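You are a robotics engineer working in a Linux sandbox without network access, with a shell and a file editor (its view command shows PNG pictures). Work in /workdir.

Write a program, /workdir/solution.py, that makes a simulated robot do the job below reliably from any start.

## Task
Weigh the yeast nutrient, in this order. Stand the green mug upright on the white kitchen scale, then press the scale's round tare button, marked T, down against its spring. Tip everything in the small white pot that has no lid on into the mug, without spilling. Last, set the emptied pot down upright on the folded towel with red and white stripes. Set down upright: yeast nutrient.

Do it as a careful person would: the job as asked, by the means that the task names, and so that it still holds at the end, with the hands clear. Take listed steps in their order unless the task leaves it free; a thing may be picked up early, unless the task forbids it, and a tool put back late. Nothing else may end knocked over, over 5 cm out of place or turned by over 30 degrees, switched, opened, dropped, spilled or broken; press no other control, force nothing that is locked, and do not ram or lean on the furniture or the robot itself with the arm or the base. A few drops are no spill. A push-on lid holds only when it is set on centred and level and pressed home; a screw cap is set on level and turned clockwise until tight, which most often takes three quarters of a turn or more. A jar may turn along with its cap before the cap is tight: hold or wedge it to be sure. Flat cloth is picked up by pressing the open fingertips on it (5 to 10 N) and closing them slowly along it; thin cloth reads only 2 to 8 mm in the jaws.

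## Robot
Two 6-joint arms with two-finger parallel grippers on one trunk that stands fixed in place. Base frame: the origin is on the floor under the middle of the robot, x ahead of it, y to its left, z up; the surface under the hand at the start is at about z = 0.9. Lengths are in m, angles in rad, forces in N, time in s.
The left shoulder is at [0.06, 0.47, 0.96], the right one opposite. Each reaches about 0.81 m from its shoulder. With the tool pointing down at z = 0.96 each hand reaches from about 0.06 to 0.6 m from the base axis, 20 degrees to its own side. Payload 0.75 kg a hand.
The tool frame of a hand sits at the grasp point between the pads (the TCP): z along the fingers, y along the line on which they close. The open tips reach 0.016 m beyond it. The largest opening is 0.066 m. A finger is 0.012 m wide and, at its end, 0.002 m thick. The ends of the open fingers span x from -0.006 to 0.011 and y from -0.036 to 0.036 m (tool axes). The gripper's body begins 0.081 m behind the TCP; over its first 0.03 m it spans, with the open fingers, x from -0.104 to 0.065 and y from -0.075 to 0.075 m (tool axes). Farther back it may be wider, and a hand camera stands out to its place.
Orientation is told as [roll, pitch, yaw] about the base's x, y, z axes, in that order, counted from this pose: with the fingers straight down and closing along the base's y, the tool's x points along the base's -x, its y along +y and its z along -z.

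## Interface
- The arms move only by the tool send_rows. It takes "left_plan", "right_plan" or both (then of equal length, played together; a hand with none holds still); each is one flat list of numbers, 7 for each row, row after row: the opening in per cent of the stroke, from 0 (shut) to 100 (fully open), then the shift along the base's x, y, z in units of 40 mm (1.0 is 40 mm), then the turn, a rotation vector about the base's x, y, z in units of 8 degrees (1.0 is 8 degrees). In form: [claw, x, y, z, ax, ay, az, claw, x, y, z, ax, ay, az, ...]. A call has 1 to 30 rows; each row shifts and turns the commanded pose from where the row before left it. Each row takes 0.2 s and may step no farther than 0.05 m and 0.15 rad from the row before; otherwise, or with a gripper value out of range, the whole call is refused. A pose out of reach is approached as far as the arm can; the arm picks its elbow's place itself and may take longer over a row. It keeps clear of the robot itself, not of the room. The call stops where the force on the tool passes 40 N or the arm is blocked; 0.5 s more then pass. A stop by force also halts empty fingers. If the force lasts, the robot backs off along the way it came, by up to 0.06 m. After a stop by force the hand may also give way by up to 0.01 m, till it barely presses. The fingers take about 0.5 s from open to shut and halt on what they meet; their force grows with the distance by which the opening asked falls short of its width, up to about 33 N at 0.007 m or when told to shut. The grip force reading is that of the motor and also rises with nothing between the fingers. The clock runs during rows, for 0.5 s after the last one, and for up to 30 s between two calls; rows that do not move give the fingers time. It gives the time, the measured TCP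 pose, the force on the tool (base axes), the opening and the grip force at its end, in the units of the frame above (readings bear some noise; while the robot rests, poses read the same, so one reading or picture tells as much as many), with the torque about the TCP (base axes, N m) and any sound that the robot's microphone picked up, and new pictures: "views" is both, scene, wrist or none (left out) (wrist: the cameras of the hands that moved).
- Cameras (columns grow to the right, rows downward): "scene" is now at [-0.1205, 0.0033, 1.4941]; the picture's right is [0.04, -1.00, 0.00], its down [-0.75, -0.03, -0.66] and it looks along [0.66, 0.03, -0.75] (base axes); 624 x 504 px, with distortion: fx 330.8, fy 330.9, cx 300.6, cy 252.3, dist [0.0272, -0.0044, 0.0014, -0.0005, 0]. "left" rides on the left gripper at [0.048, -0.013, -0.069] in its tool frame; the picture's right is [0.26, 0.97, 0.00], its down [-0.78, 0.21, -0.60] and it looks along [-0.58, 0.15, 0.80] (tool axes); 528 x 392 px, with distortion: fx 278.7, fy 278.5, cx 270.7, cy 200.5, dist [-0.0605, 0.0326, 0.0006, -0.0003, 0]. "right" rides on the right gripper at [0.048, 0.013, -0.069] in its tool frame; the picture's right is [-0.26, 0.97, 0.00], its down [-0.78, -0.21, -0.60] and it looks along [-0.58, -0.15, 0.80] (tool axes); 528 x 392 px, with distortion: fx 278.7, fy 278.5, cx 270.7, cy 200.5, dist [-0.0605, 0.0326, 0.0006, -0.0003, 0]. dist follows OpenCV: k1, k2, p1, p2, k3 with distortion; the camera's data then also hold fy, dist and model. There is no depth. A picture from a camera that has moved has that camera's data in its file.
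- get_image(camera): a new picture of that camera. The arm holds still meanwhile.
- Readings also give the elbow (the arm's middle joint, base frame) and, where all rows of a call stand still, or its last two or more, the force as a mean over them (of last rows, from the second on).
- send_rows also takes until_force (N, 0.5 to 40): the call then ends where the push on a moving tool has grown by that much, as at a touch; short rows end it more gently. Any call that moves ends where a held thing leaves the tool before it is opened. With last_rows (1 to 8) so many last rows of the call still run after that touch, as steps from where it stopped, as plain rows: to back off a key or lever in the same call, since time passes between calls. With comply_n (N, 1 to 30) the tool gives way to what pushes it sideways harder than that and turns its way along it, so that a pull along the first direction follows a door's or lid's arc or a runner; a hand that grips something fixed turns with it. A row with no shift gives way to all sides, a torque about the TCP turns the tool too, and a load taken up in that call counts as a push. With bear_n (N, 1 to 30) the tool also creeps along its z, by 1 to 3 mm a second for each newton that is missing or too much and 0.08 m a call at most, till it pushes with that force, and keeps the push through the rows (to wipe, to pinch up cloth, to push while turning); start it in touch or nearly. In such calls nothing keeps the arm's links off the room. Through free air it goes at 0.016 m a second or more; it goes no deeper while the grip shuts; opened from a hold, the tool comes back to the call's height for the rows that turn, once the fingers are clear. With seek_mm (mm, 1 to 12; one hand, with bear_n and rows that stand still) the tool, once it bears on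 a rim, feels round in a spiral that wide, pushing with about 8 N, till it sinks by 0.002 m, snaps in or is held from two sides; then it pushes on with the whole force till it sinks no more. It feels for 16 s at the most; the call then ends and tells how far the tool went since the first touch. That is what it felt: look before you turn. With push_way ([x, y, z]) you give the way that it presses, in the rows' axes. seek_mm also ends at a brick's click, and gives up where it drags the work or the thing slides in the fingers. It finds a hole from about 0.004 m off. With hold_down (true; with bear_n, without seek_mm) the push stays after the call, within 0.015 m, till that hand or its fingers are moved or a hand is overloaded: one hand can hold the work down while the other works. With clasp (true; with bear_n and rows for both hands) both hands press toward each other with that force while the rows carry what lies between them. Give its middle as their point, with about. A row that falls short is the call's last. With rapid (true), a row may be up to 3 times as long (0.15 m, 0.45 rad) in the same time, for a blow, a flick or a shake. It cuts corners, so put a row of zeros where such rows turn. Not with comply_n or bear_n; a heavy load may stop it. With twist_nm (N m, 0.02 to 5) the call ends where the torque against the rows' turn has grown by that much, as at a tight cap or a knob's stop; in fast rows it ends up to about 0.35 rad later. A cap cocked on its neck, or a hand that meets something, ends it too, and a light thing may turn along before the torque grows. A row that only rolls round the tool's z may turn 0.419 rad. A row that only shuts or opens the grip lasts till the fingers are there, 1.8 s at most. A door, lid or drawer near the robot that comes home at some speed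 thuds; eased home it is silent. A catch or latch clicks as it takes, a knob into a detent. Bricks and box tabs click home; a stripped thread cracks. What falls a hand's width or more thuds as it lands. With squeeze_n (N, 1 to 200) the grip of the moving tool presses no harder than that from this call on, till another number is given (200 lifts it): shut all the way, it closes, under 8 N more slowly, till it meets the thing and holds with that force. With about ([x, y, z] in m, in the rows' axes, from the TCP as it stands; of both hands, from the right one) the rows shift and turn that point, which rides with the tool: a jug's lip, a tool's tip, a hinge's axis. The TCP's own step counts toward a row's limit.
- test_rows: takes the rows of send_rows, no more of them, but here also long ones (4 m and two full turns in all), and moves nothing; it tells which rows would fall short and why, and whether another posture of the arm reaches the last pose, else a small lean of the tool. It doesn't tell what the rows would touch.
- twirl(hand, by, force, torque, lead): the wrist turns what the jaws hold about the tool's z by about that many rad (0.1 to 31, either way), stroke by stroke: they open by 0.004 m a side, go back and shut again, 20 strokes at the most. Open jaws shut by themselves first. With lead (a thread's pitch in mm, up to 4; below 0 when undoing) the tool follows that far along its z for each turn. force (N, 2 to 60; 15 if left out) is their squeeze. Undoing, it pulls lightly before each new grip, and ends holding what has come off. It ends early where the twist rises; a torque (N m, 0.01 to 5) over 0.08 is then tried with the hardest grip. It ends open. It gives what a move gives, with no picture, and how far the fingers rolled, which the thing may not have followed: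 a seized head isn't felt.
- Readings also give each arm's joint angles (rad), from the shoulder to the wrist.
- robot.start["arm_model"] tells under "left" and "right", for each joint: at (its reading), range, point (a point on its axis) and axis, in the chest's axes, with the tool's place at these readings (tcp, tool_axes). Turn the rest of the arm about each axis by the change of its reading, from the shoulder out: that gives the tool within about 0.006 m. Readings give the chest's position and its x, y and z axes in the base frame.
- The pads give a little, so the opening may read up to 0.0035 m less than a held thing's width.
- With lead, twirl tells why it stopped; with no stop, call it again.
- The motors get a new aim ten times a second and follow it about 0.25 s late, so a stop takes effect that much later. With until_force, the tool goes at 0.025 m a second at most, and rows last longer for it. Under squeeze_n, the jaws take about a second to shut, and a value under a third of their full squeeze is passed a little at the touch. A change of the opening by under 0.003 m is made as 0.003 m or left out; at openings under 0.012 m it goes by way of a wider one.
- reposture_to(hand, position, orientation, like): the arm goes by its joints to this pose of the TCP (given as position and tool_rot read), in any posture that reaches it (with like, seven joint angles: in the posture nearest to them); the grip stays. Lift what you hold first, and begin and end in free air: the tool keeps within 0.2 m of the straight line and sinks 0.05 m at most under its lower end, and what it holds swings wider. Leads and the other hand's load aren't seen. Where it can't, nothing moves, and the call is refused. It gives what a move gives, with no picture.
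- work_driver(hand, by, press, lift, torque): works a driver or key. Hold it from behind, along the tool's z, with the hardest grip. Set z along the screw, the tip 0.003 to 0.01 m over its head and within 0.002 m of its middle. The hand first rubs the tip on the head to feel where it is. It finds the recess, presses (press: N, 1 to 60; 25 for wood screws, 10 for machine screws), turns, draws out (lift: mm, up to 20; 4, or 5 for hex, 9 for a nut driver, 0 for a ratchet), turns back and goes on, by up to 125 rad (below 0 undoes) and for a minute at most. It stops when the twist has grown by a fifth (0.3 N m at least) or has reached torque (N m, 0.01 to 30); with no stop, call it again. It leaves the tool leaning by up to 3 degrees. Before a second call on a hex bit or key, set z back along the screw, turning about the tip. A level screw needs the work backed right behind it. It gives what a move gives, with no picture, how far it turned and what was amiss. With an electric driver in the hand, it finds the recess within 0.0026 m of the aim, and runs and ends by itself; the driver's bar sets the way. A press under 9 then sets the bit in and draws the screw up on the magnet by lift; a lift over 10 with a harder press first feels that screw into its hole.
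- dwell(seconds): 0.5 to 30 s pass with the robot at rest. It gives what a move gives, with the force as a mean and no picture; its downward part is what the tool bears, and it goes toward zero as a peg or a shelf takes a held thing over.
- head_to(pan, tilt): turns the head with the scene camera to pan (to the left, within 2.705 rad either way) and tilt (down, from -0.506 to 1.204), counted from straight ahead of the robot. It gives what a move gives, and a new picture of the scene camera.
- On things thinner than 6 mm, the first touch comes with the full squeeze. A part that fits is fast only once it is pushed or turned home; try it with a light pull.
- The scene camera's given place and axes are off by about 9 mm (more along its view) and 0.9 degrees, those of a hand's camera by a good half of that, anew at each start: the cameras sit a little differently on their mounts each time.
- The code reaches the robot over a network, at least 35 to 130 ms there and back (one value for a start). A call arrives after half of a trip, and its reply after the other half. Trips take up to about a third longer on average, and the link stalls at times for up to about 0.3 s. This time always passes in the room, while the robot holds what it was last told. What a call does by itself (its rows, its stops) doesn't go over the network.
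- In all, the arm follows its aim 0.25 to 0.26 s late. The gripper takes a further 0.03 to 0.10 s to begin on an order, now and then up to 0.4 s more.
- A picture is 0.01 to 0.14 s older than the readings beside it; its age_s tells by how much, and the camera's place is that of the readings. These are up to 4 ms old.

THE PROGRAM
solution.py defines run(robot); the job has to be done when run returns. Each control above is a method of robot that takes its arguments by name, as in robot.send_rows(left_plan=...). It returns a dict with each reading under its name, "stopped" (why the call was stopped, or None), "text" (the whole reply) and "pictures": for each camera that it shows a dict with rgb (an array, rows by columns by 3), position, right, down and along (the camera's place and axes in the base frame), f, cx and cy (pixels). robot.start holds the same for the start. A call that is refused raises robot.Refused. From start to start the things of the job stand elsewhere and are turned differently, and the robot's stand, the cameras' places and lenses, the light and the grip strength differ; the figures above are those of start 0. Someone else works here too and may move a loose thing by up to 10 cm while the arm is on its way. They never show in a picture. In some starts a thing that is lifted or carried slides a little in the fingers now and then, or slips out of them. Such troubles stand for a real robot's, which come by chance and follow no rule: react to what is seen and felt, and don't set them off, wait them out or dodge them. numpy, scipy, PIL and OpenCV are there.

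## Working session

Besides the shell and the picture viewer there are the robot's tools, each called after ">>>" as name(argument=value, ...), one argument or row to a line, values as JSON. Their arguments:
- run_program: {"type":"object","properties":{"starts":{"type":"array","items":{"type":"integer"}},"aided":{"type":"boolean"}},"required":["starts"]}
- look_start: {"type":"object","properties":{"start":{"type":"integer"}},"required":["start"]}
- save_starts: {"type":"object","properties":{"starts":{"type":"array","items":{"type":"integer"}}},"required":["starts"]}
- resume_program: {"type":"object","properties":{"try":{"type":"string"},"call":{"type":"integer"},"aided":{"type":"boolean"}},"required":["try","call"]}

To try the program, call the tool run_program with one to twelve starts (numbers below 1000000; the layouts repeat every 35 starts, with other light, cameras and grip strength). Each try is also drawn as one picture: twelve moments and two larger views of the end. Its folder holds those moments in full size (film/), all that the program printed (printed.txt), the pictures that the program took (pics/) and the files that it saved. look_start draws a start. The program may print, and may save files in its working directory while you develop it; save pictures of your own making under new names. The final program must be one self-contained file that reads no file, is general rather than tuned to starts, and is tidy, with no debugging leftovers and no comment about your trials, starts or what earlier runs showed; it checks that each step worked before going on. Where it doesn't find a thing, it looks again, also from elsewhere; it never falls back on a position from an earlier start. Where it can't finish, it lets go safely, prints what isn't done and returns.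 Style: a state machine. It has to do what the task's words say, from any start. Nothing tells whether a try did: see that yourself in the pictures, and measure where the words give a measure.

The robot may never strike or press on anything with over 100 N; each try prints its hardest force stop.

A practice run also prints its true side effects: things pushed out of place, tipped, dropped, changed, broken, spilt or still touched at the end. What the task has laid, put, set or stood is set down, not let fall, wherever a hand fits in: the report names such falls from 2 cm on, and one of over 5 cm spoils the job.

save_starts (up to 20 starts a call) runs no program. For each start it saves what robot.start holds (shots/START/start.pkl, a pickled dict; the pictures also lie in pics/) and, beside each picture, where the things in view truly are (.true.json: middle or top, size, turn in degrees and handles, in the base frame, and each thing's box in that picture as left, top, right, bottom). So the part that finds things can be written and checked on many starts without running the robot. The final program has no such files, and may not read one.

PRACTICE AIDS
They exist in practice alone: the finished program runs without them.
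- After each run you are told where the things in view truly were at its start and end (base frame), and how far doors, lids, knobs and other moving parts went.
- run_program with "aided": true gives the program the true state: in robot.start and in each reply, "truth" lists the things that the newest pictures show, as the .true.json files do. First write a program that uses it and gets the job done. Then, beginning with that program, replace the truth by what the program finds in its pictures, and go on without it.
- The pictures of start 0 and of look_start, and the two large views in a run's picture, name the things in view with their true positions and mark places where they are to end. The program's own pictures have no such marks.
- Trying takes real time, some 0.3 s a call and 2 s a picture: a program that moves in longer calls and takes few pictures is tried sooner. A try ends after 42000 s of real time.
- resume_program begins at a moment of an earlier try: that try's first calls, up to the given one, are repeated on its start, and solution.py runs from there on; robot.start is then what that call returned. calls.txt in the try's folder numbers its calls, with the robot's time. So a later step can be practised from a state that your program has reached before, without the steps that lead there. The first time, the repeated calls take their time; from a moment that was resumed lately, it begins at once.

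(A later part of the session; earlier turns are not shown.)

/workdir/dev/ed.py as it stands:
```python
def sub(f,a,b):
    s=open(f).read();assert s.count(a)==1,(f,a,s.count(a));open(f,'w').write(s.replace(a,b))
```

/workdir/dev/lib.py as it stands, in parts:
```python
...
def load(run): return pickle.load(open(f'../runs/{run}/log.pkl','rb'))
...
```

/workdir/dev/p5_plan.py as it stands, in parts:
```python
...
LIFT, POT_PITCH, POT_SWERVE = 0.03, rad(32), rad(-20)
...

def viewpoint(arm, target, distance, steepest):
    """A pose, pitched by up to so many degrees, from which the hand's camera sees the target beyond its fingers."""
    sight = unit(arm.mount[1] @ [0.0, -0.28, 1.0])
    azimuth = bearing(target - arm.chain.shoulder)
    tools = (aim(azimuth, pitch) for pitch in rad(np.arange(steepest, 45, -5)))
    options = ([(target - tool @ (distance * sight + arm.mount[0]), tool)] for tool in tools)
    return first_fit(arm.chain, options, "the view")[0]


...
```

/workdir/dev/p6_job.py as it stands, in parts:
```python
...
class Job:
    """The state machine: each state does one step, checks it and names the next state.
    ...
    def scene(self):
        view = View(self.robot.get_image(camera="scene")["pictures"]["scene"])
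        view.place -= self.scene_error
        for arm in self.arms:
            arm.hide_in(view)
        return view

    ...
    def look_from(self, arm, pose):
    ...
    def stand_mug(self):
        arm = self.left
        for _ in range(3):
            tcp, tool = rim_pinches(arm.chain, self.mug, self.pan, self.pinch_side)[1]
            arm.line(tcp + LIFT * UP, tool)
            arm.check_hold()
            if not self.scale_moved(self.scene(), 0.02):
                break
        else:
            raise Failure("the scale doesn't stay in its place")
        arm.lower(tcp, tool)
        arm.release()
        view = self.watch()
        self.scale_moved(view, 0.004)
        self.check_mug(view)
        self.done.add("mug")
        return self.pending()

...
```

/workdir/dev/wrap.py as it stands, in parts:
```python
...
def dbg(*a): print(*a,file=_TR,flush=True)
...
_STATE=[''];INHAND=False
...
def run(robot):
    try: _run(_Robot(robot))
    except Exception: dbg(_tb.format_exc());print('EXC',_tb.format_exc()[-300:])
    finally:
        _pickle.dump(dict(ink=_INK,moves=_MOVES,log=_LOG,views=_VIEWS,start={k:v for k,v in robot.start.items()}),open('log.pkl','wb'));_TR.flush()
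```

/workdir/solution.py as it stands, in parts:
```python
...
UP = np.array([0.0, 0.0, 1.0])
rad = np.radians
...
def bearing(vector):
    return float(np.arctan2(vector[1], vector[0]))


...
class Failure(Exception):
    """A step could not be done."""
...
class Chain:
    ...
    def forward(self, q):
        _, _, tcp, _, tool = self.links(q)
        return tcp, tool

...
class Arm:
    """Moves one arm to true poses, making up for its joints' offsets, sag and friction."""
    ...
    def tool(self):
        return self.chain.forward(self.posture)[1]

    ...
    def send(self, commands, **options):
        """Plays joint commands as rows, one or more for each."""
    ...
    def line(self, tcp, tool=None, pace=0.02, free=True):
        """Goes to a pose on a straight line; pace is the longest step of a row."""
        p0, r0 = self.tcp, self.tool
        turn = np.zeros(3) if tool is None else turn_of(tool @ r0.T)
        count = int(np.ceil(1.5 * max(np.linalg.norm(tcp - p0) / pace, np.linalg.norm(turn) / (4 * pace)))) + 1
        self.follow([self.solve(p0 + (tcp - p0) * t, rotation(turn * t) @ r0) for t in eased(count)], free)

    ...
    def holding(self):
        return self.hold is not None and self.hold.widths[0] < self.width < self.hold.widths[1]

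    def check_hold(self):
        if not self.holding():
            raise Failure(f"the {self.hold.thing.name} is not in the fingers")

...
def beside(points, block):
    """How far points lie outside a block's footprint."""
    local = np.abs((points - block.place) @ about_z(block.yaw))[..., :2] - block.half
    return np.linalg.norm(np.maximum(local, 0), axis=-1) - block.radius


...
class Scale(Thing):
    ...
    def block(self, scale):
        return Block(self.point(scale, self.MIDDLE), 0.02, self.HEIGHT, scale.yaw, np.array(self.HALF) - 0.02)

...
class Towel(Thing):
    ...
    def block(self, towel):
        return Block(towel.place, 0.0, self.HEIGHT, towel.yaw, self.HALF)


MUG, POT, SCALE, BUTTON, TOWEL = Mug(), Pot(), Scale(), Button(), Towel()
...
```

>>> run_program(
  starts=[101,102,103,104,105,106,107,108,109,110,111,112],
  aided=true,
)

```text
start 101: the program ran to its end; ended at 305 s after 132 calls; force stops 0; side effects: none; picture: runs/019_start101/film.png
truly, at the start (base frame, m): mug middle [0.515, 0.223, 0.947], turned -169.0 degrees; kitchen scale pan top [0.548, 0.0, 0.918], turned -90.0 degrees; yeast nutrient pot middle [0.437, -0.314, 0.93], turned -23.0 degrees; folded tea towel middle [0.605, -0.242, 0.908], turned -180.0 degrees; tea towel middle [0.55, 0.432, 0.903], its own corners [[0.375, 0.534, 0.901], [0.378, 0.529, 0.903], [0.384, 0.531, 0.904], [0.389, 0.531, 0.906]], 26% lying open
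truly, at the end (base frame, m): mug middle [0.525, 0.0, 0.965], turned -175.0 degrees; kitchen scale tare button middle [0.444, -0.055, 0.919], slid to -0.0 (shut 0.0, open 0.002); yeast nutrient pot middle [0.605, -0.244, 0.947], turned -22.0 degrees; folded tea towel middle [0.605, -0.242, 0.908], turned -180.0 degrees; tea towel middle [0.55, 0.432, 0.903], its own corners [[0.375, 0.534, 0.901], [0.378, 0.529, 0.903], [0.384, 0.531, 0.904], [0.389, 0.531, 0.906]], 26% lying open
truly, parts that move: kitchen scale tare button slides from 0 (shut) to 2 (open) mm: -0 at the start, -0 to 2 on the way, -0 at the end; narrow top drawer slides from 0 (shut) to 420 (open) mm: 0 at the start, 0 to 0 on the way, 0 at the end; induction plate heat dial turns from 210 (shut) to 0 (open) degrees: 210 at the start, 210 to 210 on the way, 210 at the end; kettle switch turns from 0 (shut) to 14 (open) degrees: 0 at the start, 0 to 0 on the way, 0 at the end; kettle lid turns from 0 (shut) to 82 (open) degrees: -0 at the start, -0 to -0 on the way, -0 at the end; narrow middle drawer slides from 0 (shut) to 420 (open) mm: 0 at the start, 0 to 0 on the way, 0 at the end
Done.

start 102: the program ran to its end; ended at 332 s after 147 calls; force stops 0; side effects: none; picture: runs/019_start102/film.png
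truly, at the start (base frame, m): mug middle [0.503, 0.155, 0.947], turned -5.0 degrees; kitchen scale pan top [0.448, 0.0, 0.918], turned -90.0 degrees; kitchen scale tare button middle [0.344, -0.055, 0.919], slid to -0.0 (shut 0.0, open 0.002); yeast nutrient pot middle [0.327, -0.199, 0.93], turned -149.0 degrees; folded tea towel middle [0.514, -0.201, 0.908], turned -1.0 degrees; tea towel middle [0.45, 0.432, 0.903], its own corners [[0.275, 0.534, 0.901], [0.278, 0.529, 0.903], [0.284, 0.531, 0.904], [0.289, 0.531, 0.906]], 26% lying open; induction plate heat dial middle [0.619, -0.55, 0.937], turned to 210.0 degrees (shut 210.0, open 0.0)
truly, at the end (base frame, m): mug middle [0.458, -0.01, 0.965], turned -57.0 degrees; kitchen scale tare button middle [0.344, -0.055, 0.919], slid to -0.0 (shut 0.0, open 0.002); yeast nutrient pot middle [0.507, -0.201, 0.947], turned -154.0 degrees; folded tea towel middle [0.514, -0.201, 0.908], turned -1.0 degrees; tea towel middle [0.45, 0.432, 0.903], its own corners [[0.275, 0.534, 0.901], [0.278, 0.529, 0.903], [0.284, 0.531, 0.904], [0.289, 0.531, 0.906]], 26% lying open; induction plate heat dial middle [0.619, -0.55, 0.937], turned to 210.0 degrees (shut 210.0, open 0.0)
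truly, parts that move: kitchen scale tare button slides from 0 (shut) to 2 (open) mm: -0 at the start, -0 to 2 on the way, -0 at the end; induction plate heat dial turns from 210 (shut) to 0 (open) degrees: 210 at the start, 210 to 210 on the way, 210 at the end; kettle switch turns from 0 (shut) to 14 (open) degrees: 0 at the start, 0 to 0 on the way, 0 at the end; kettle lid turns from 0 (shut) to 82 (open) degrees: -0 at the start, -0 to -0 on the way, -0 at the end; narrow top drawer slides from 0 (shut) to 420 (open) mm: 0 at the start, 0 to 0 on the way, 0 at the end; narrow middle drawer slides from 0 (shut) to 420 (open) mm: 0 at the start, 0 to 0 on the way, 0 at the end
stand_mug: the left arm stopped: stopped in row 15 (left hand): the held thing left the tool; the commanded pose is now the measured one
Done.

start 103: the program ran to its end; ended at 312 s after 136 calls; force stops 0; side effects: none; picture: runs/019_start103/film.png
truly, at the start (base frame, m): mug middle [0.393, 0.32, 0.947], turned -155.0 degrees; kitchen scale pan top [0.448, 0.1, 0.918], turned -90.0 degrees; kitchen scale tare button middle [0.344, 0.045, 0.919], slid to -0.0 (shut 0.0, open 0.002); yeast nutrient pot middle [0.362, -0.137, 0.93], turned -174.0 degrees; folded tea towel middle [0.529, -0.108, 0.908], turned 68.0 degrees; tea towel middle [0.45, 0.532, 0.903], its own corners [[0.275, 0.634, 0.901], [0.278, 0.629, 0.903], [0.284, 0.631, 0.904], [0.289, 0.631, 0.906]], 26% lying open; induction plate heat dial middle [0.619, -0.45, 0.937], turned to 210.0 degrees (shut 210.0, open 0.0); measuring jug middle [0.7, 0.415, 0.972], turned -90.0 degrees
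truly, at the end (base frame, m): mug middle [0.428, 0.093, 0.965], turned -164.0 degrees; kitchen scale pan top [0.448, 0.1, 0.918], turned -90.0 degrees; kitchen scale tare button middle [0.344, 0.045, 0.919], slid to -0.0 (shut 0.0, open 0.002); yeast nutrient pot middle [0.535, -0.127, 0.947], turned 174.0 degrees; folded tea towel middle [0.529, -0.108, 0.908], turned 68.0 degrees; tea towel middle [0.45, 0.532, 0.903], its own corners [[0.275, 0.634, 0.901], [0.278, 0.629, 0.903], [0.284, 0.631, 0.904], [0.289, 0.631, 0.906]], 26% lying open; induction plate heat dial middle [0.619, -0.45, 0.937], turned to 210.0 degrees (shut 210.0, open 0.0); measuring jug middle [0.7, 0.415, 0.972], turned -90.0 degrees
truly, parts that move: kitchen scale tare button slides from 0 (shut) to 2 (open) mm: -0 at the start, -0 to 2 on the way, -0 at the end; induction plate heat dial turns from 210 (shut) to 0 (open) degrees: 210 at the start, 210 to 210 on the way, 210 at the end; kettle switch turns from 0 (shut) to 14 (open) degrees: 0 at the start, 0 to 0 on the way, 0 at the end; kettle lid turns from 0 (shut) to 82 (open) degrees: -0 at the start, -0 to -0 on the way, -0 at the end; narrow top drawer slides from 0 (shut) to 420 (open) mm: 0 at the start, 0 to 0 on the way, 0 at the end; narrow middle drawer slides from 0 (shut) to 420 (open) mm: 0 at the start, 0 to 0 on the way, 0 at the end
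take_mug: the green mug has gone from its place
Done.

start 104: the program ran to its end; ended at 303 s after 128 calls; force stops 0; side effects: none; picture: runs/019_start104/film.png
truly, at the start (base frame, m): mug middle [0.508, 0.278, 0.947], turned -145.0 degrees; kitchen scale pan top [0.498, 0.05, 0.918], turned -90.0 degrees; kitchen scale tare button middle [0.394, -0.005, 0.919], slid to -0.0 (shut 0.0, open 0.002); yeast nutrient pot middle [0.309, -0.19, 0.93], turned 68.0 degrees; folded tea towel middle [0.59, -0.16, 0.908], turned -90.0 degrees; tea towel middle [0.5, 0.482, 0.903], its own corners [[0.325, 0.584, 0.901], [0.328, 0.579, 0.903], [0.334, 0.581, 0.904], [0.339, 0.581, 0.906]], 26% lying open; induction plate heat dial middle [0.669, -0.5, 0.937], turned to 210.0 degrees (shut 210.0, open 0.0)
truly, at the end (base frame, m): mug middle [0.48, 0.044, 0.965], turned -158.0 degrees; kitchen scale pan top [0.498, 0.05, 0.918], turned -90.0 degrees; kitchen scale tare button middle [0.394, -0.005, 0.919], slid to -0.0 (shut 0.0, open 0.002); yeast nutrient pot middle [0.603, -0.154, 0.947], turned 56.0 degrees; folded tea towel middle [0.59, -0.16, 0.908], turned -90.0 degrees; tea towel middle [0.5, 0.482, 0.903], its own corners [[0.325, 0.584, 0.901], [0.328, 0.579, 0.903], [0.334, 0.581, 0.904], [0.339, 0.581, 0.906]], 26% lying open; induction plate heat dial middle [0.669, -0.5, 0.937], turned to 210.0 degrees (shut 210.0, open 0.0)
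truly, parts that move: kitchen scale tare button slides from 0 (shut) to 2 (open) mm: -0 at the start, -0 to 2 on the way, -0 at the end; induction plate heat dial turns from 210 (shut) to 0 (open) degrees: 210 at the start, 210 to 210 on the way, 210 at the end; kettle switch turns from 0 (shut) to 14 (open) degrees: 0 at the start, 0 to 0 on the way, 0 at the end; narrow top drawer slides from 0 (shut) to 420 (open) mm: 0 at the start, 0 to 0 on the way, 0 at the end; kettle lid turns from 0 (shut) to 82 (open) degrees: -0 at the start, -0 to -0 on the way, -0 at the end
Done.

start 105: the program ran to its end; ended at 288 s after 128 calls; force stops 0; side effects: none; picture: runs/019_start105/film.png
truly, at the start (base frame, m): mug middle [0.489, 0.173, 0.947], turned -172.0 degrees; kitchen scale pan top [0.448, 0.0, 0.918], turned -90.0 degrees; kitchen scale tare button middle [0.344, -0.055, 0.919], slid to -0.0 (shut 0.0, open 0.002); yeast nutrient pot middle [0.292, -0.18, 0.93], turned -114.0 degrees; folded tea towel middle [0.531, -0.204, 0.908], turned 109.0 degrees; tea towel middle [0.45, 0.432, 0.903], its own corners [[0.275, 0.534, 0.901], [0.278, 0.529, 0.903], [0.284, 0.531, 0.904], [0.289, 0.531, 0.906]], 26% lying open; induction plate heat dial middle [0.619, -0.55, 0.937], turned to 210.0 degrees (shut 210.0, open 0.0)
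truly, at the end (base frame, m): mug middle [0.428, 0.002, 0.965], turned 174.0 degrees; kitchen scale pan top [0.448, 0.0, 0.918], turned -90.0 degrees; kitchen scale tare button middle [0.344, -0.055, 0.919], slid to -0.0 (shut 0.0, open 0.002); yeast nutrient pot middle [0.541, -0.198, 0.947], turned -126.0 degrees; folded tea towel middle [0.531, -0.204, 0.908], turned 109.0 degrees; tea towel middle [0.45, 0.432, 0.903], its own corners [[0.275, 0.534, 0.901], [0.278, 0.529, 0.903], [0.284, 0.531, 0.904], [0.289, 0.531, 0.906]], 26% lying open; induction plate heat dial middle [0.619, -0.55, 0.937], turned to 210.0 degrees (shut 210.0, open 0.0)
truly, parts that move: kitchen scale tare button slides from 0 (shut) to 2 (open) mm: -0 at the start, -0 to 2 on the way, -0 at the end; induction plate heat dial turns from 210 (shut) to 0 (open) degrees: 210 at the start, 210 to 210 on the way, 210 at the end; kettle switch turns from 0 (shut) to 14 (open) degrees: 0 at the start, 0 to 0 on the way, 0 at the end; kettle lid turns from 0 (shut) to 82 (open) degrees: -0 at the start, -0 to -0 on the way, -0 at the end; narrow top drawer slides from 0 (shut) to 420 (open) mm: 0 at the start, 0 to 0 on the way, 0 at the end; narrow middle drawer slides from 0 (shut) to 420 (open) mm: 0 at the start, 0 to 0 on the way, 0 at the end
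Done.

start 106: the program ran to its end; ended at 301 s after 135 calls; force stops 0; side effects: none; picture: runs/019_start106/film.png
truly, at the start (base frame, m): mug middle [0.382, 0.174, 0.947], turned -53.0 degrees; kitchen scale pan top [0.448, 0.0, 0.918], turned -90.0 degrees; kitchen scale tare button middle [0.344, -0.055, 0.919], slid to -0.0 (shut 0.0, open 0.002); yeast nutrient pot middle [0.267, -0.096, 0.93], turned 61.0 degrees; folded tea towel middle [0.467, -0.215, 0.908], turned 16.0 degrees; tea towel middle [0.45, 0.432, 0.903], its own corners [[0.275, 0.534, 0.901], [0.278, 0.529, 0.903], [0.284, 0.531, 0.904], [0.289, 0.531, 0.906]], 26% lying open; induction plate heat dial middle [0.619, -0.55, 0.937], turned to 210.0 degrees (shut 210.0, open 0.0)
truly, at the end (base frame, m): mug middle [0.453, -0.012, 0.965], turned -65.0 degrees; kitchen scale tare button middle [0.344, -0.055, 0.919], slid to -0.0 (shut 0.0, open 0.002); yeast nutrient pot middle [0.465, -0.223, 0.947], turned 30.0 degrees; folded tea towel middle [0.467, -0.215, 0.908], turned 17.0 degrees; tea towel middle [0.45, 0.432, 0.903], its own corners [[0.275, 0.534, 0.901], [0.278, 0.529, 0.903], [0.284, 0.531, 0.904], [0.289, 0.531, 0.906]], 26% lying open; induction plate heat dial middle [0.619, -0.55, 0.937], turned to 210.0 degrees (shut 210.0, open 0.0)
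truly, parts that move: kitchen scale tare button slides from 0 (shut) to 2 (open) mm: -0 at the start, -0 to 2 on the way, -0 at the end; induction plate heat dial turns from 210 (shut) to 0 (open) degrees: 210 at the start, 210 to 210 on the way, 210 at the end; kettle switch turns from 0 (shut) to 14 (open) degrees: 0 at the start, 0 to 0 on the way, 0 at the end; kettle lid turns from 0 (shut) to 82 (open) degrees: -0 at the start, -0 to -0 on the way, -0 at the end; narrow top drawer slides from 0 (shut) to 420 (open) mm: 0 at the start, 0 to 0 on the way, 0 at the end; narrow middle drawer slides from 0 (shut) to 420 (open) mm: 0 at the start, 0 to 0 on the way, 0 at the end
take_mug: the green mug has gone from its place
Done.

start 107: the program ran to its end; ended at 292 s after 125 calls; force stops 0; side effects: none; picture: runs/019_start107/film.png
truly, at the start (base frame, m): mug middle [0.552, 0.223, 0.947], turned -44.0 degrees; kitchen scale pan top [0.498, 0.05, 0.918], turned -90.0 degrees; kitchen scale tare button middle [0.394, -0.005, 0.919], slid to -0.0 (shut 0.0, open 0.002); yeast nutrient pot middle [0.324, -0.021, 0.93], turned 33.0 degrees; folded tea towel middle [0.524, -0.204, 0.908], turned -175.0 degrees; tea towel middle [0.5, 0.482, 0.903], its own corners [[0.325, 0.584, 0.901], [0.328, 0.579, 0.903], [0.334, 0.581, 0.904], [0.339, 0.581, 0.906]], 26% lying open; induction plate heat dial middle [0.669, -0.5, 0.937], turned to 210.0 degrees (shut 210.0, open 0.0)
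truly, at the end (base frame, m): mug middle [0.503, 0.04, 0.965], turned -62.0 degrees; kitchen scale tare button middle [0.394, -0.005, 0.919], slid to -0.0 (shut 0.0, open 0.002); yeast nutrient pot middle [0.521, -0.205, 0.947], turned -1.0 degrees; folded tea towel middle [0.524, -0.204, 0.908], turned -175.0 degrees; tea towel middle [0.5, 0.482, 0.903], its own corners [[0.325, 0.584, 0.901], [0.328, 0.579, 0.903], [0.334, 0.581, 0.904], [0.339, 0.581, 0.906]], 26% lying open; induction plate heat dial middle [0.669, -0.5, 0.937], turned to 210.0 degrees (shut 210.0, open 0.0)
truly, parts that move: kitchen scale tare button slides from 0 (shut) to 2 (open) mm: -0 at the start, -0 to 2 on the way, -0 at the end; induction plate heat dial turns from 210 (shut) to 0 (open) degrees: 210 at the start, 210 to 210 on the way, 210 at the end; kettle switch turns from 0 (shut) to 14 (open) degrees: 0 at the start, 0 to 0 on the way, 0 at the end; narrow top drawer slides from 0 (shut) to 420 (open) mm: 0 at the start, 0 to 0 on the way, 0 at the end; kettle lid turns from 0 (shut) to 82 (open) degrees: -0 at the start, -0 to -0 on the way, -0 at the end; narrow middle drawer slides from 0 (shut) to 420 (open) mm: 0 at the start, 0 to 0 on the way, 0 at the end
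Done.

start 108: the program ran to its end; ended at 303 s after 138 calls; force stops 0; side effects: none; picture: runs/019_start108/film.png
truly, at the start (base frame, m): mug middle [0.513, 0.166, 0.947], turned -144.0 degrees; kitchen scale pan top [0.448, 0.0, 0.918], turned -90.0 degrees; kitchen scale tare button middle [0.344, -0.055, 0.919], slid to -0.0 (shut 0.0, open 0.002); yeast nutrient pot middle [0.315, -0.206, 0.93], turned 43.0 degrees; folded tea towel middle [0.54, -0.21, 0.908], turned -90.0 degrees; tea towel middle [0.45, 0.432, 0.903], its own corners [[0.275, 0.534, 0.901], [0.278, 0.529, 0.903], [0.284, 0.531, 0.904], [0.289, 0.531, 0.906]], 26% lying open; induction plate heat dial middle [0.619, -0.55, 0.937], turned to 210.0 degrees (shut 210.0, open 0.0)
truly, at the end (base frame, m): mug middle [0.429, 0.001, 0.965], turned -165.0 degrees; kitchen scale tare button middle [0.344, -0.055, 0.919], slid to -0.0 (shut 0.0, open 0.002); yeast nutrient pot middle [0.544, -0.203, 0.947], turned 33.0 degrees; folded tea towel middle [0.54, -0.21, 0.908], turned -90.0 degrees; tea towel middle [0.45, 0.432, 0.903], its own corners [[0.275, 0.534, 0.901], [0.278, 0.529, 0.903], [0.284, 0.531, 0.904], [0.289, 0.531, 0.906]], 26% lying open; induction plate heat dial middle [0.619, -0.55, 0.937], turned to 210.0 degrees (shut 210.0, open 0.0)
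truly, parts that move: kitchen scale tare button slides from 0 (shut) to 2 (open) mm: -0 at the start, -0 to 2 on the way, -0 at the end; induction plate heat dial turns from 210 (shut) to 0 (open) degrees: 210 at the start, 210 to 210 on the way, 210 at the end; kettle switch turns from 0 (shut) to 14 (open) degrees: 0 at the start, 0 to 0 on the way, 0 at the end; kettle lid turns from 0 (shut) to 82 (open) degrees: -0 at the start, -0 to -0 on the way, -0 at the end; narrow top drawer slides from 0 (shut) to 420 (open) mm: 0 at the start, 0 to 0 on the way, 0 at the end; narrow middle drawer slides from 0 (shut) to 420 (open) mm: 0 at the start, 0 to 0 on the way, 0 at the end
take_mug: the green mug has gone from its place
Done.

start 109: the program ran to its end; ended at 337 s after 151 calls; force stops 0; side effects: none; picture: runs/019_start109/film.png
truly, at the start (base frame, m): mug middle [0.44, 0.21, 0.947], turned -157.0 degrees; kitchen scale pan top [0.448, 0.05, 0.918], turned -90.0 degrees; kitchen scale tare button middle [0.344, -0.005, 0.919], slid to -0.0 (shut 0.0, open 0.002); yeast nutrient pot middle [0.283, -0.111, 0.93], turned 84.0 degrees; folded tea towel middle [0.474, -0.287, 0.908], turned 86.0 degrees; tea towel middle [0.45, 0.482, 0.903], its own corners [[0.275, 0.584, 0.901], [0.278, 0.579, 0.903], [0.284, 0.581, 0.904], [0.289, 0.581, 0.906]], 26% lying open; induction plate heat dial middle [0.619, -0.5, 0.937], turned to 210.0 degrees (shut 210.0, open 0.0)
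truly, at the end (base frame, m): mug middle [0.427, 0.047, 0.965], turned -168.0 degrees; kitchen scale pan top [0.448, 0.05, 0.918], turned -90.0 degrees; kitchen scale tare button middle [0.344, -0.005, 0.919], slid to -0.0 (shut 0.0, open 0.002); yeast nutrient pot middle [0.476, -0.278, 0.947], turned 52.0 degrees; folded tea towel middle [0.474, -0.287, 0.908], turned 86.0 degrees; tea towel middle [0.45, 0.482, 0.903], its own corners [[0.275, 0.584, 0.901], [0.278, 0.579, 0.903], [0.284, 0.581, 0.904], [0.289, 0.581, 0.906]], 26% lying open; induction plate heat dial middle [0.619, -0.5, 0.937], turned to 210.0 degrees (shut 210.0, open 0.0); measuring jug middle [0.7, 0.365, 0.972], turned -90.0 degrees
truly, parts that move: kitchen scale tare button slides from 0 (shut) to 2 (open) mm: -0 at the start, -0 to 2 on the way, -0 at the end; induction plate heat dial turns from 210 (shut) to 0 (open) degrees: 210 at the start, 210 to 210 on the way, 210 at the end; kettle switch turns from 0 (shut) to 14 (open) degrees: 0 at the start, 0 to 0 on the way, 0 at the end; kettle lid turns from 0 (shut) to 82 (open) degrees: -0 at the start, -0 to -0 on the way, -0 at the end; narrow top drawer slides from 0 (shut) to 420 (open) mm: 0 at the start, 0 to 0 on the way, 0 at the end; narrow middle drawer slides from 0 (shut) to 420 (open) mm: 0 at the start, 0 to 0 on the way, 0 at the end
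pour: the right arm stopped: stopped in row 9 (right hand): the held thing left the tool; the commanded pose is now the measured one
Done.

start 110: the program ran to its end; ended at 297 s after 128 calls; force stops 0; side effects: none; picture: runs/019_start110/film.png
truly, at the start (base frame, m): mug middle [0.378, 0.162, 0.947], turned 88.0 degrees; kitchen scale pan top [0.448, 0.0, 0.918], turned -90.0 degrees; kitchen scale tare button middle [0.344, -0.055, 0.919], slid to -0.0 (shut 0.0, open 0.002); yeast nutrient pot middle [0.281, -0.098, 0.93], turned -86.0 degrees; folded tea towel middle [0.501, -0.31, 0.908], turned 152.0 degrees; tea towel middle [0.45, 0.432, 0.903], its own corners [[0.275, 0.534, 0.901], [0.278, 0.529, 0.903], [0.284, 0.531, 0.904], [0.289, 0.531, 0.906]], 26% lying open; induction plate heat dial middle [0.619, -0.55, 0.937], turned to 210.0 degrees (shut 210.0, open 0.0)
truly, at the end (base frame, m): mug middle [0.45, 0.022, 0.965], turned 82.0 degrees; kitchen scale tare button middle [0.344, -0.055, 0.919], slid to -0.0 (shut 0.0, open 0.002); yeast nutrient pot middle [0.498, -0.31, 0.947], turned -127.0 degrees; folded tea towel middle [0.501, -0.31, 0.908], turned 152.0 degrees; tea towel middle [0.45, 0.432, 0.903], its own corners [[0.275, 0.534, 0.901], [0.278, 0.529, 0.903], [0.284, 0.531, 0.904], [0.289, 0.531, 0.906]], 26% lying open; induction plate heat dial middle [0.619, -0.55, 0.937], turned to 210.0 degrees (shut 210.0, open 0.0)
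truly, parts that move: kitchen scale tare button slides from 0 (shut) to 2 (open) mm: -0 at the start, -0 to 2 on the way, -0 at the end; induction plate heat dial turns from 210 (shut) to 0 (open) degrees: 210 at the start, 210 to 210 on the way, 210 at the end; kettle switch turns from 0 (shut) to 14 (open) degrees: 0 at the start, 0 to 0 on the way, 0 at the end; kettle lid turns from 0 (shut) to 82 (open) degrees: -0 at the start, -0 to -0 on the way, -0 at the end; narrow top drawer slides from 0 (shut) to 420 (open) mm: 0 at the start, 0 to 0 on the way, 0 at the end; narrow middle drawer slides from 0 (shut) to 420 (open) mm: 0 at the start, 0 to 0 on the way, 0 at the end
Done.

start 111: the program ran to its end; ended at 330 s after 147 calls; force stops 0; side effects: none; picture: runs/019_start111/film.png
truly, at the start (base frame, m): mug middle [0.475, 0.229, 0.947], turned -167.0 degrees; kitchen scale pan top [0.448, 0.05, 0.918], turned -90.0 degrees; kitchen scale tare button middle [0.344, -0.005, 0.919], slid to -0.0 (shut 0.0, open 0.002); yeast nutrient pot middle [0.263, -0.084, 0.93], turned -26.0 degrees; folded tea towel middle [0.54, -0.16, 0.908], turned -90.0 degrees; tea towel middle [0.45, 0.482, 0.903], its own corners [[0.275, 0.584, 0.901], [0.278, 0.579, 0.903], [0.284, 0.581, 0.904], [0.289, 0.581, 0.906]], 26% lying open; induction plate heat dial middle [0.619, -0.5, 0.937], turned to 210.0 degrees (shut 210.0, open 0.0)
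truly, at the end (base frame, m): mug middle [0.431, 0.046, 0.965], turned -169.0 degrees; kitchen scale pan top [0.448, 0.05, 0.918], turned -90.0 degrees; kitchen scale tare button middle [0.344, -0.005, 0.919], slid to -0.0 (shut 0.0, open 0.002); yeast nutrient pot middle [0.535, -0.148, 0.947], turned -59.0 degrees; folded tea towel middle [0.54, -0.16, 0.908], turned -90.0 degrees; tea towel middle [0.45, 0.482, 0.903], its own corners [[0.275, 0.584, 0.901], [0.278, 0.579, 0.903], [0.284, 0.581, 0.904], [0.289, 0.581, 0.906]], 26% lying open; induction plate heat dial middle [0.619, -0.5, 0.937], turned to 210.0 degrees (shut 210.0, open 0.0); measuring jug middle [0.7, 0.365, 0.972], turned -90.0 degrees
truly, parts that move: kitchen scale tare button slides from 0 (shut) to 2 (open) mm: -0 at the start, -0 to 2 on the way, -0 at the end; induction plate heat dial turns from 210 (shut) to 0 (open) degrees: 210 at the start, 210 to 210 on the way, 210 at the end; kettle switch turns from 0 (shut) to 14 (open) degrees: 0 at the start, 0 to 0 on the way, 0 at the end; kettle lid turns from 0 (shut) to 82 (open) degrees: -0 at the start, -0 to -0 on the way, -0 at the end; narrow top drawer slides from 0 (shut) to 420 (open) mm: 0 at the start, 0 to 0 on the way, 0 at the end; narrow middle drawer slides from 0 (shut) to 420 (open) mm: 0 at the start, 0 to 0 on the way, 0 at the end
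stand_mug: the left arm stopped: stopped in row 7 (left hand): the held thing left the tool; the commanded pose is now the measured one
Done.

start 112: the program ran to its end; ended at 295 s after 128 calls; force stops 0; side effects: none; picture: runs/019_start112/film.png
truly, at the start (base frame, m): mug middle [0.41, 0.278, 0.947], turned 86.0 degrees; kitchen scale pan top [0.448, 0.1, 0.918], turned -90.0 degrees; kitchen scale tare button middle [0.344, 0.045, 0.919], slid to -0.0 (shut 0.0, open 0.002); yeast nutrient pot middle [0.314, -0.172, 0.93], turned -156.0 degrees; folded tea towel middle [0.485, -0.217, 0.908], turned 72.0 degrees; tea towel middle [0.45, 0.532, 0.903], its own corners [[0.275, 0.634, 0.901], [0.278, 0.629, 0.903], [0.284, 0.631, 0.904], [0.289, 0.631, 0.906]], 26% lying open; induction plate heat dial middle [0.619, -0.45, 0.937], turned to 210.0 degrees (shut 210.0, open 0.0); measuring jug middle [0.7, 0.415, 0.972], turned -90.0 degrees
truly, at the end (base frame, m): mug middle [0.456, 0.114, 0.965], turned 66.0 degrees; kitchen scale pan top [0.448, 0.1, 0.918], turned -90.0 degrees; kitchen scale tare button middle [0.344, 0.045, 0.919], slid to -0.0 (shut 0.0, open 0.002); yeast nutrient pot middle [0.487, -0.213, 0.947], turned 179.0 degrees; folded tea towel middle [0.485, -0.217, 0.908], turned 72.0 degrees; tea towel middle [0.45, 0.532, 0.903], its own corners [[0.275, 0.634, 0.901], [0.278, 0.629, 0.903], [0.284, 0.631, 0.904], [0.289, 0.631, 0.906]], 26% lying open; induction plate heat dial middle [0.619, -0.45, 0.937], turned to 210.0 degrees (shut 210.0, open 0.0); measuring jug middle [0.7, 0.415, 0.972], turned -90.0 degrees
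truly, parts that move: kitchen scale tare button slides from 0 (shut) to 2 (open) mm: -0 at the start, -0 to 2 on the way, -0 at the end; induction plate heat dial turns from 210 (shut) to 0 (open) degrees: 210 at the start, 210 to 210 on the way, 210 at the end; kettle switch turns from 0 (shut) to 14 (open) degrees: 0 at the start, 0 to 0 on the way, 0 at the end; kettle lid turns from 0 (shut) to 82 (open) degrees: -0 at the start, -0 to -0 on the way, -0 at the end; narrow top drawer slides from 0 (shut) to 420 (open) mm: 0 at the start, 0 to 0 on the way, 0 at the end; narrow middle drawer slides from 0 (shut) to 420 (open) mm: 0 at the start, 0 to 0 on the way, 0 at the end
Done.
```

```bash
cd /workdir/dev; cat show.py; cd ../runs; for r in 019_start102 019_start111 018_start34 019_start109; do echo == $r; grep -B2 -A12 -m1 "FAIL" $r/trace.txt | cut -c1-150 | grep -v "send_rows STOP"; done
```

```text
import sys,pickle,cv2,numpy as np
from util import tile
run=sys.argv[1];D=pickle.load(open(f'../runs/{run}/log.pkl','rb'))['views']
if len(sys.argv)==2: print(' '.join(f"{i}:{d['side'][0]}#{d['n']}{'/'+d['state'] if d['state'] and (i==0 or D[i-1]['state']!=d['state']) else ''}" for i,d in enumerate(D)));sys.exit()
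ims=[]
for i in sys.argv[2].split(','):
    d=D[int(i)];im=d['view']['rgb'].copy()
    if d['side']=='scene': im=cv2.resize(im[100:346,140:470],None,fx=1.6,fy=1.6,interpolation=cv2.INTER_CUBIC)
    cv2.putText(im,f"{i} #{d['n']} {d['state']}",(4,16),0,0.5,(255,255,0),1);ims.append(im)
tile(ims,int(sys.argv[3]) if len(sys.argv)>3 else 3,'z.png')
== 019_start102
  #43 t=108.9 l line [ 0.4182 -0.0179  1.0293] err [ 0.1 -0.4  3.1] rot 0.8 F [7.8, -10.8, 6.1] w 0.0 q [ 0.92  0.56  0.94  0.06  1.15 -0.17]
  FAIL the left arm stopped: stopped in row 15 (left hand): the held thing left the tool; the commanded pose is now the measured one
== clear_hands #43 t=108.9
  #46 t=115.2 l line [0.4011 0.0079 1.0887] err [-0.  -0.2 -2. ] rot 0.0 F [6.3, -10.7, -1.2] w 0.0281 q [ 0.91  0.44  0.94  0.06  1.26 -0.17]
  #47 t=116.6 l line [0.4011 0.0078 1.1   ] err [ 0.3  1.2 -4.8] rot 0.0 F [-13.3, 18.1, -11.0] w 0.0281 q [ 0.91  0.46  0.88  0.06  1.31 -0.16]
== take_mug #48 t=121.5
    find green mug v19l [0.4655 0.0095 0.9   ] yaw 0 d [-5. -6.] score 0.59/0.25
    find green mug v19l [0.455 0.018 0.918] yaw 0 d [-15.5   2.5] score 0.50/0.47
    shown green mug v20 0.53
  #54 t=131.6 l line [0.4174 0.0145 1.0389] err [-1.6 -0.2 -2.8] rot 0.3 F [-1.3, 2.1, 3.5] w 0.0299 q [ 0.88  0.45  1.1   0.07  1.11 -0.18]
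  #55 t=133.1 l line [0.4174 0.0145 1.0389] err [ 0.4  0.  -2. ] rot 0.2 F [-11.3, 13.8, -5.9] w 0.0299 q [ 0.88  0.45  1.1   0.07  1.11 -0.18]
    find green mug v21l [0.454  0.0185 0.918 ] yaw 0 d [-1.   0.5] score 0.57/0.14
  #57 t=136.6 l line [ 0.4275 -0.0034  0.9993] err [ 0.3 -1.5  1.8] rot 0.3 F [-12.1, 14.1, -3.3] w 0.0299 q [ 0.89  0.54  1.07  0.07  1.04 -0.18]
    shown green mug v22 0.25
== 019_start111
  #43 t=106.1 l line [0.4711 0.085  1.025 ] err [ 27.8 135.5   2.2] rot 13.9 F [-2.5, 2.7, -2.5] w 0.0 q [ 0.56  0.3   1.31 -0.08  1.22  0.2 ]
  FAIL the left arm stopped: stopped in row 7 (left hand): the held thing left the tool; the commanded pose is now the measured one
== clear_hands #43 t=106.1
  #46 t=111.9 l line [0.4803 0.228  1.089 ] err [-0.5 -0.9 -5.2] rot 0.0 F [1.2, -0.3, -7.7] w 0.028 q [ 0.57  0.24  1.21 -0.07  1.39  0.19]
  #47 t=113.5 l line [0.4798 0.2271 1.1   ] err [-0.3 -0.2 -2.4] rot 0.0 F [-14.3, 9.6, -9.6] w 0.028 q [ 0.57  0.26  1.14 -0.08  1.45  0.19]
== take_mug #49 t=118.7
    find green mug v19l [0.505  0.2345 0.9   ] yaw 0 d [1. 7.] score 0.68/0.19
    shown green mug v20 0.50
  #55 t=127.7 l line [0.507  0.2696 1.0198] err [ 0.1 -0.  -0.1] rot 0.6 F [2.4, -1.3, 6.1] w 0.03 q [ 0.46  0.25  1.41 -0.07  1.17  0.19]
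    find green mug v21l [0.504 0.234 0.9  ] yaw 0 d [-1.  -0.5] score 0.62/0.14
  #57 t=131.1 l line [0.5193 0.2648 0.977 ] err [-1.6  1.5  0.6] rot 0.3 F [2.3, -1.0, 8.0] w 0.03 q [ 0.46  0.31  1.47 -0.06  1.04  0.18]
  #58 t=132.5 l line [0.5193 0.2648 0.977 ] err [-1.1  0.6 -0.8] rot 0.5 F [-15.1, 8.1, -4.5] w 0.03 q [ 0.46  0.31  1.46 -0.07  1.05  0.18]
    shown green mug v22 0.82
    hold l #60 w 0.0058 gf 23.2
== 018_start34
   INJECTED drop, width now 0.0
  #46 t=110.0 l line [0.5213 0.0788 1.0293] err [  9.9 106.4   2.5] rot 10.1 F [-3.4, 2.1, 0.8] w 0.0 q [ 0.57  0.34  1.28 -0.1   1.07  0.24]
  FAIL injected: the held thing left the tool
== clear_hands #46 t=110.0
  #49 t=116.2 l line [0.5016 0.1983 1.0867] err [ 0.5 -0.2  2.6] rot 0.0 F [2.1, -0.2, -7.8] w 0.0279 q [ 0.58  0.23  1.25 -0.1   1.22  0.24]
  #50 t=117.6 l line [0.5021 0.1981 1.1   ] err [ 0.5 -0.3 -0.4] rot 0.0 F [-15.5, 9.2, -9.4] w 0.0279 q [ 0.58  0.24  1.21 -0.1   1.26  0.23]
== take_mug #51 t=121.3
    find green mug v19l [0.5015 0.189  0.9   ] yaw 0 d [5. 3.] score 0.68/0.22
    shown green mug v20 0.57
  #57 t=130.4 l line [0.4993 0.2267 1.0209] err [-0.4 -0.1 -0.9] rot 0.3 F [-1.6, 0.1, 4.1] w 0.0299 q [ 0.53  0.18  1.55 -0.1   0.98  0.23]
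    find green mug v21l [0.502  0.1885 0.9   ] yaw 0 d [ 0.5 -0.5] score 0.67/0.24
  #59 t=133.7 l line [0.5196 0.218  0.9813] err [1.3 0.2 0.6] rot 0.3 F [-11.8, 6.0, -1.9] w 0.0299 q [ 0.52  0.28  1.54 -0.09  0.88  0.22]
    shown green mug v22 0.46
    hold l #61 w 0.0057 gf 33.2
  #62 t=139.4 l line [0.5209 0.2182 1.0299] err [ 0.1 -0.1 -2. ] rot 0.0 F [2.3, 0.0, -10.9] w 0.0057 q [ 0.52  0.26  1.42 -0.08  1.02  0.2 ]
== 019_start109
  #88 t=186.1 r line [ 0.2804 -0.1096  1.0891] err [ -0.3  -1.4 -26.2] rot 0.0 F [1.4, -1.4, 0.5] w 0.0 q [ 1.22 -0.25  2.15 -1.03  0.58  1.31]
  FAIL the right arm stopped: stopped in row 9 (right hand): the held thing left the tool; the commanded pose is now the measured one
== clear_hands #88 t=186.1
  #92 t=195.7 r line [ 0.2362 -0.1449  1.0974] err [-0.6 -0.2 -0.9] rot 0.0 F [4.8, 11.6, 0.9] w 0.0656 q [ 1.36 -0.44  2.2  -0.92  0.77  1.22]
  #93 t=197.1 r line [ 0.2355 -0.1451  1.1   ] err [-0.4  0.1 -0.5] rot 0.0 F [2.8, 2.4, -8.1] w 0.0656 q [ 1.36 -0.44  2.18 -0.91  0.78  1.2 ]
== take_pot #94 t=201.2
    find striped towel v33s [ 0.48  -0.275  0.9  ] yaw 87 d [   0. -275.] score 0.62/0.00
    find open white pot v35r [ 0.286  -0.1025  0.9   ] yaw 0 d [2.  4.5] score 0.93/0.39
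    shown open white pot v36 0.70
  #101 t=214.3 r line [ 0.2455 -0.1346  0.9611] err [-0.3  0.3 -1. ] rot 0.5 F [-3.3, 1.4, 5.8] w 0.0656 q [ 1.32 -0.16  2.45 -1.61  0.58  2.04]
    find open white pot v37r [ 0.2855 -0.102   0.9   ] yaw 0 d [-0.5  0.5] score 0.82/0.65
  #103 t=218.1 r line [ 0.2816 -0.1051  0.932 ] err [1.1 1.  0.5] rot 0.2 F [-5.6, -8.8, 3.2] w 0.0656 q [ 1.22  0.04  2.36 -1.89  0.54  2.28]
    shown open white pot v38 0.55
    hold r #105 w 0.0468 gf 13.3
```

```bash
cd /workdir/dev; cat mkinject.py build.sh; python3 - <<'EOF'
import pickle,numpy as np
D=pickle.load(open('../runs/018_start4/log.pkl','rb'))
print([ (i,d['side'][0]) for i,d in enumerate(D['views'])][18:40])
print([t for t in D['views'][20]['truth'] if 'mug' in str(t)][:1])
print(np.array(D['start']['arm_model']['left']['range']).round(2))
EOF
python3 show.py 018_start4 20,27,28,19 2
```

```text
import pickle,sys
M={int(a.split('=')[0]):a.split('=')[1] for a in sys.argv[1:]}
T={round(float(pickle.load(open(f'../shots/{s}/start.pkl','rb'))['pictures']['scene']['f']),2):m for s,m in M.items()}
print(T)
open('../solution.py','a').write(open('inject.py').read()+f"_T={T}\nMODES=lambda s:_T[min(_T,key=lambda f:abs(f-s['pictures']['scene']['f']))]\n")
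#!/bin/sh
cd /workdir/dev
cat p1_geom.py p2_calib.py p3_arm.py p4_vision.py p5_plan.py p6_job.py > final.py
if [ "$1" = final ]; then cp final.py ../solution.py; else cat final.py wrap.py > ../solution.py; fi
python3 -m py_compile ../solution.py && wc -l final.py
[(18, 's'), (19, 's'), (20, 'l'), (21, 'l'), (22, 'l'), (23, 'l'), (24, 'r'), (25, 'r'), (26, 'r'), (27, 'l'), (28, 'l'), (29, 's'), (30, 's'), (31, 'l'), (32, 'l'), (33, 'l'), (34, 'l'), (35, 'r'), (36, 'r'), (37, 'r'), (38, 'l'), (39, 'l')]
[{'name': 'mug', 'centre': [0.434, 0.177, 0.937], 'size': [0.116, 0.078, 0.095], 'yaw': 174.0, 'tilt': 75, 'foot_top_z': [0.86, 1.013], 'handles': [[0.388, 0.174, 0.907]]}]
[[-3.05  3.05]
 [-1.82  1.22]
 [ 0.    0.  ]
 [ 0.03  3.11]
 [-3.05  3.05]
 [-1.83  2.2 ]
 [-3.05  3.05]]
```

View /workdir/dev/z.png

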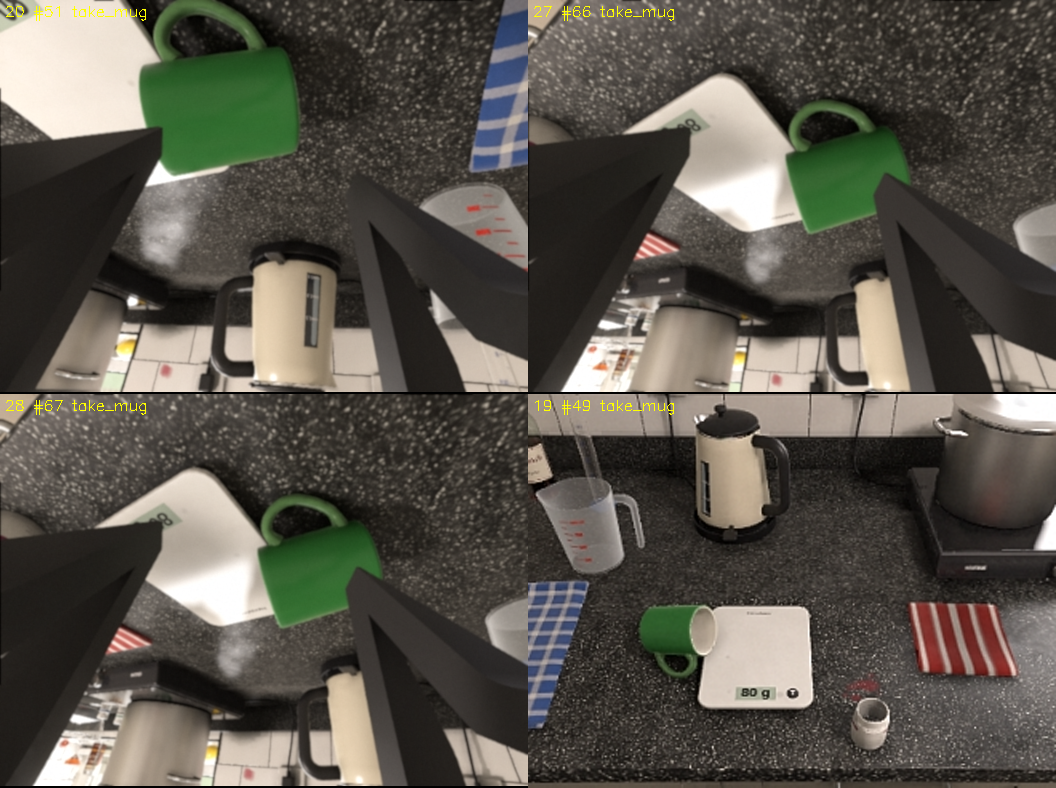

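```bash
cd /workdir/dev; mkdir -p v18 && cp p?_*.py v18/; cat > e13.py <<'EOF'
from ed import sub
sub('p6_job.py','''            arm.line(tcp + LIFT * UP, tool)
            arm.check_hold()
            if not self.scale_moved''','''            arm.line(tcp + LIFT * UP, tool, 0.008)
            arm.check_hold()
            if not self.scale_moved''')
sub('p5_plan.py','''def viewpoint(arm, target, distance, steepest):''','''def viewpoint(arm, target, distance, steepest, swerve=0.0):''')
sub('p5_plan.py','''    azimuth = bearing(target - arm.chain.shoulder)
    tools''','''    azimuth = bearing(target - arm.chain.shoulder) + swerve
    tools''')
EOF
python3 e13.py
cat > inj_edge.py <<'EOF'

# ---- injected slips of the mug near the scale's edge
_f4=Arm.follow;_JOB=[];_N=[0]
_init=Job.__init__
def _init2(self,robot): _init(self,robot);_JOB.append(self)
Job.__init__=_init2
def _mug(robot): return next((t for t in robot.last.get('truth',[]) if t['name']=='mug'),None)
def _follow4(self,postures,*a,**k):
    job=_JOB[0]
    if _STATE[0]!='stand_mug' or not self.holding() or len(postures)<12 or _N[0]>=DROPS: return _f4(self,postures,*a,**k)
    rng=np.random.default_rng(int(self.robot.start['pictures']['scene']['f']*100)+_N[0])
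    want=rng.uniform(*RANGE);centre=self.hold.tool.T@(job.mug-self.hold.origin)
    d=np.array([beside((lambda p,r:p+r@centre)(*self.chain.forward(q)),SCALE.block(job.scale)) for q in postures])
    if d[0]<want or d[-1]>0: return _f4(self,postures,*a,**k)
    i=max(1,int(np.argmax(d<want)));_N[0]+=1
    _f4(self,postures[:i]);o=self.opening;self.opening=0.012
    self.send([q-self.errors[:6]+self.command-self.read for q in postures[i:i+DRAG]]+[postures[i+DRAG-1]-self.errors[:6]+self.command-self.read]*2)
    self.opening=o;self.send(4*[self.command]);print(f'drop at {d[i-1]*1000:.0f}',end=' ')
    raise Failure('injected')
Arm.follow=_follow4
_take=Job.take_mug
def _take2(self):
    if _N[0]:
        self.scene();m=_mug(self.robot);print('tilt',m.get('tilt'),m['centre'])
        if m.get('tilt',0)>5 and COLLECT:
            for sw in (0,-45,45):
                try: self.look_from(self.left,viewpoint(self.left,np.array(m['centre']),0.25,70,rad(sw)))
                except Failure as e: dbg('no view',sw)
            raise KeyError('collected')
    return _take(self)
Job.take_mug=_take2
def _tare2(self): raise KeyError('mug stands')
Job.tare=_tare2
EOF
./build.sh; (cat inj_edge.py; echo "DROPS=3;RANGE=(-0.005,0.04);DRAG=2;COLLECT=True") >> ../solution.py; sed -i "s/print('EXC',_tb.format_exc()\[-300:\])/print('EXC',_tb.format_exc().strip().split('\\\\n')[-1])/" wrap.py ../solution.py; grep -n "EXC" ../solution.py; python3 -m py_compile ../solution.py
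```

```text
1282 final.py
1371:    except Exception: dbg(_tb.format_exc());print('EXC',_tb.format_exc().strip().split('\n')[-1])
```

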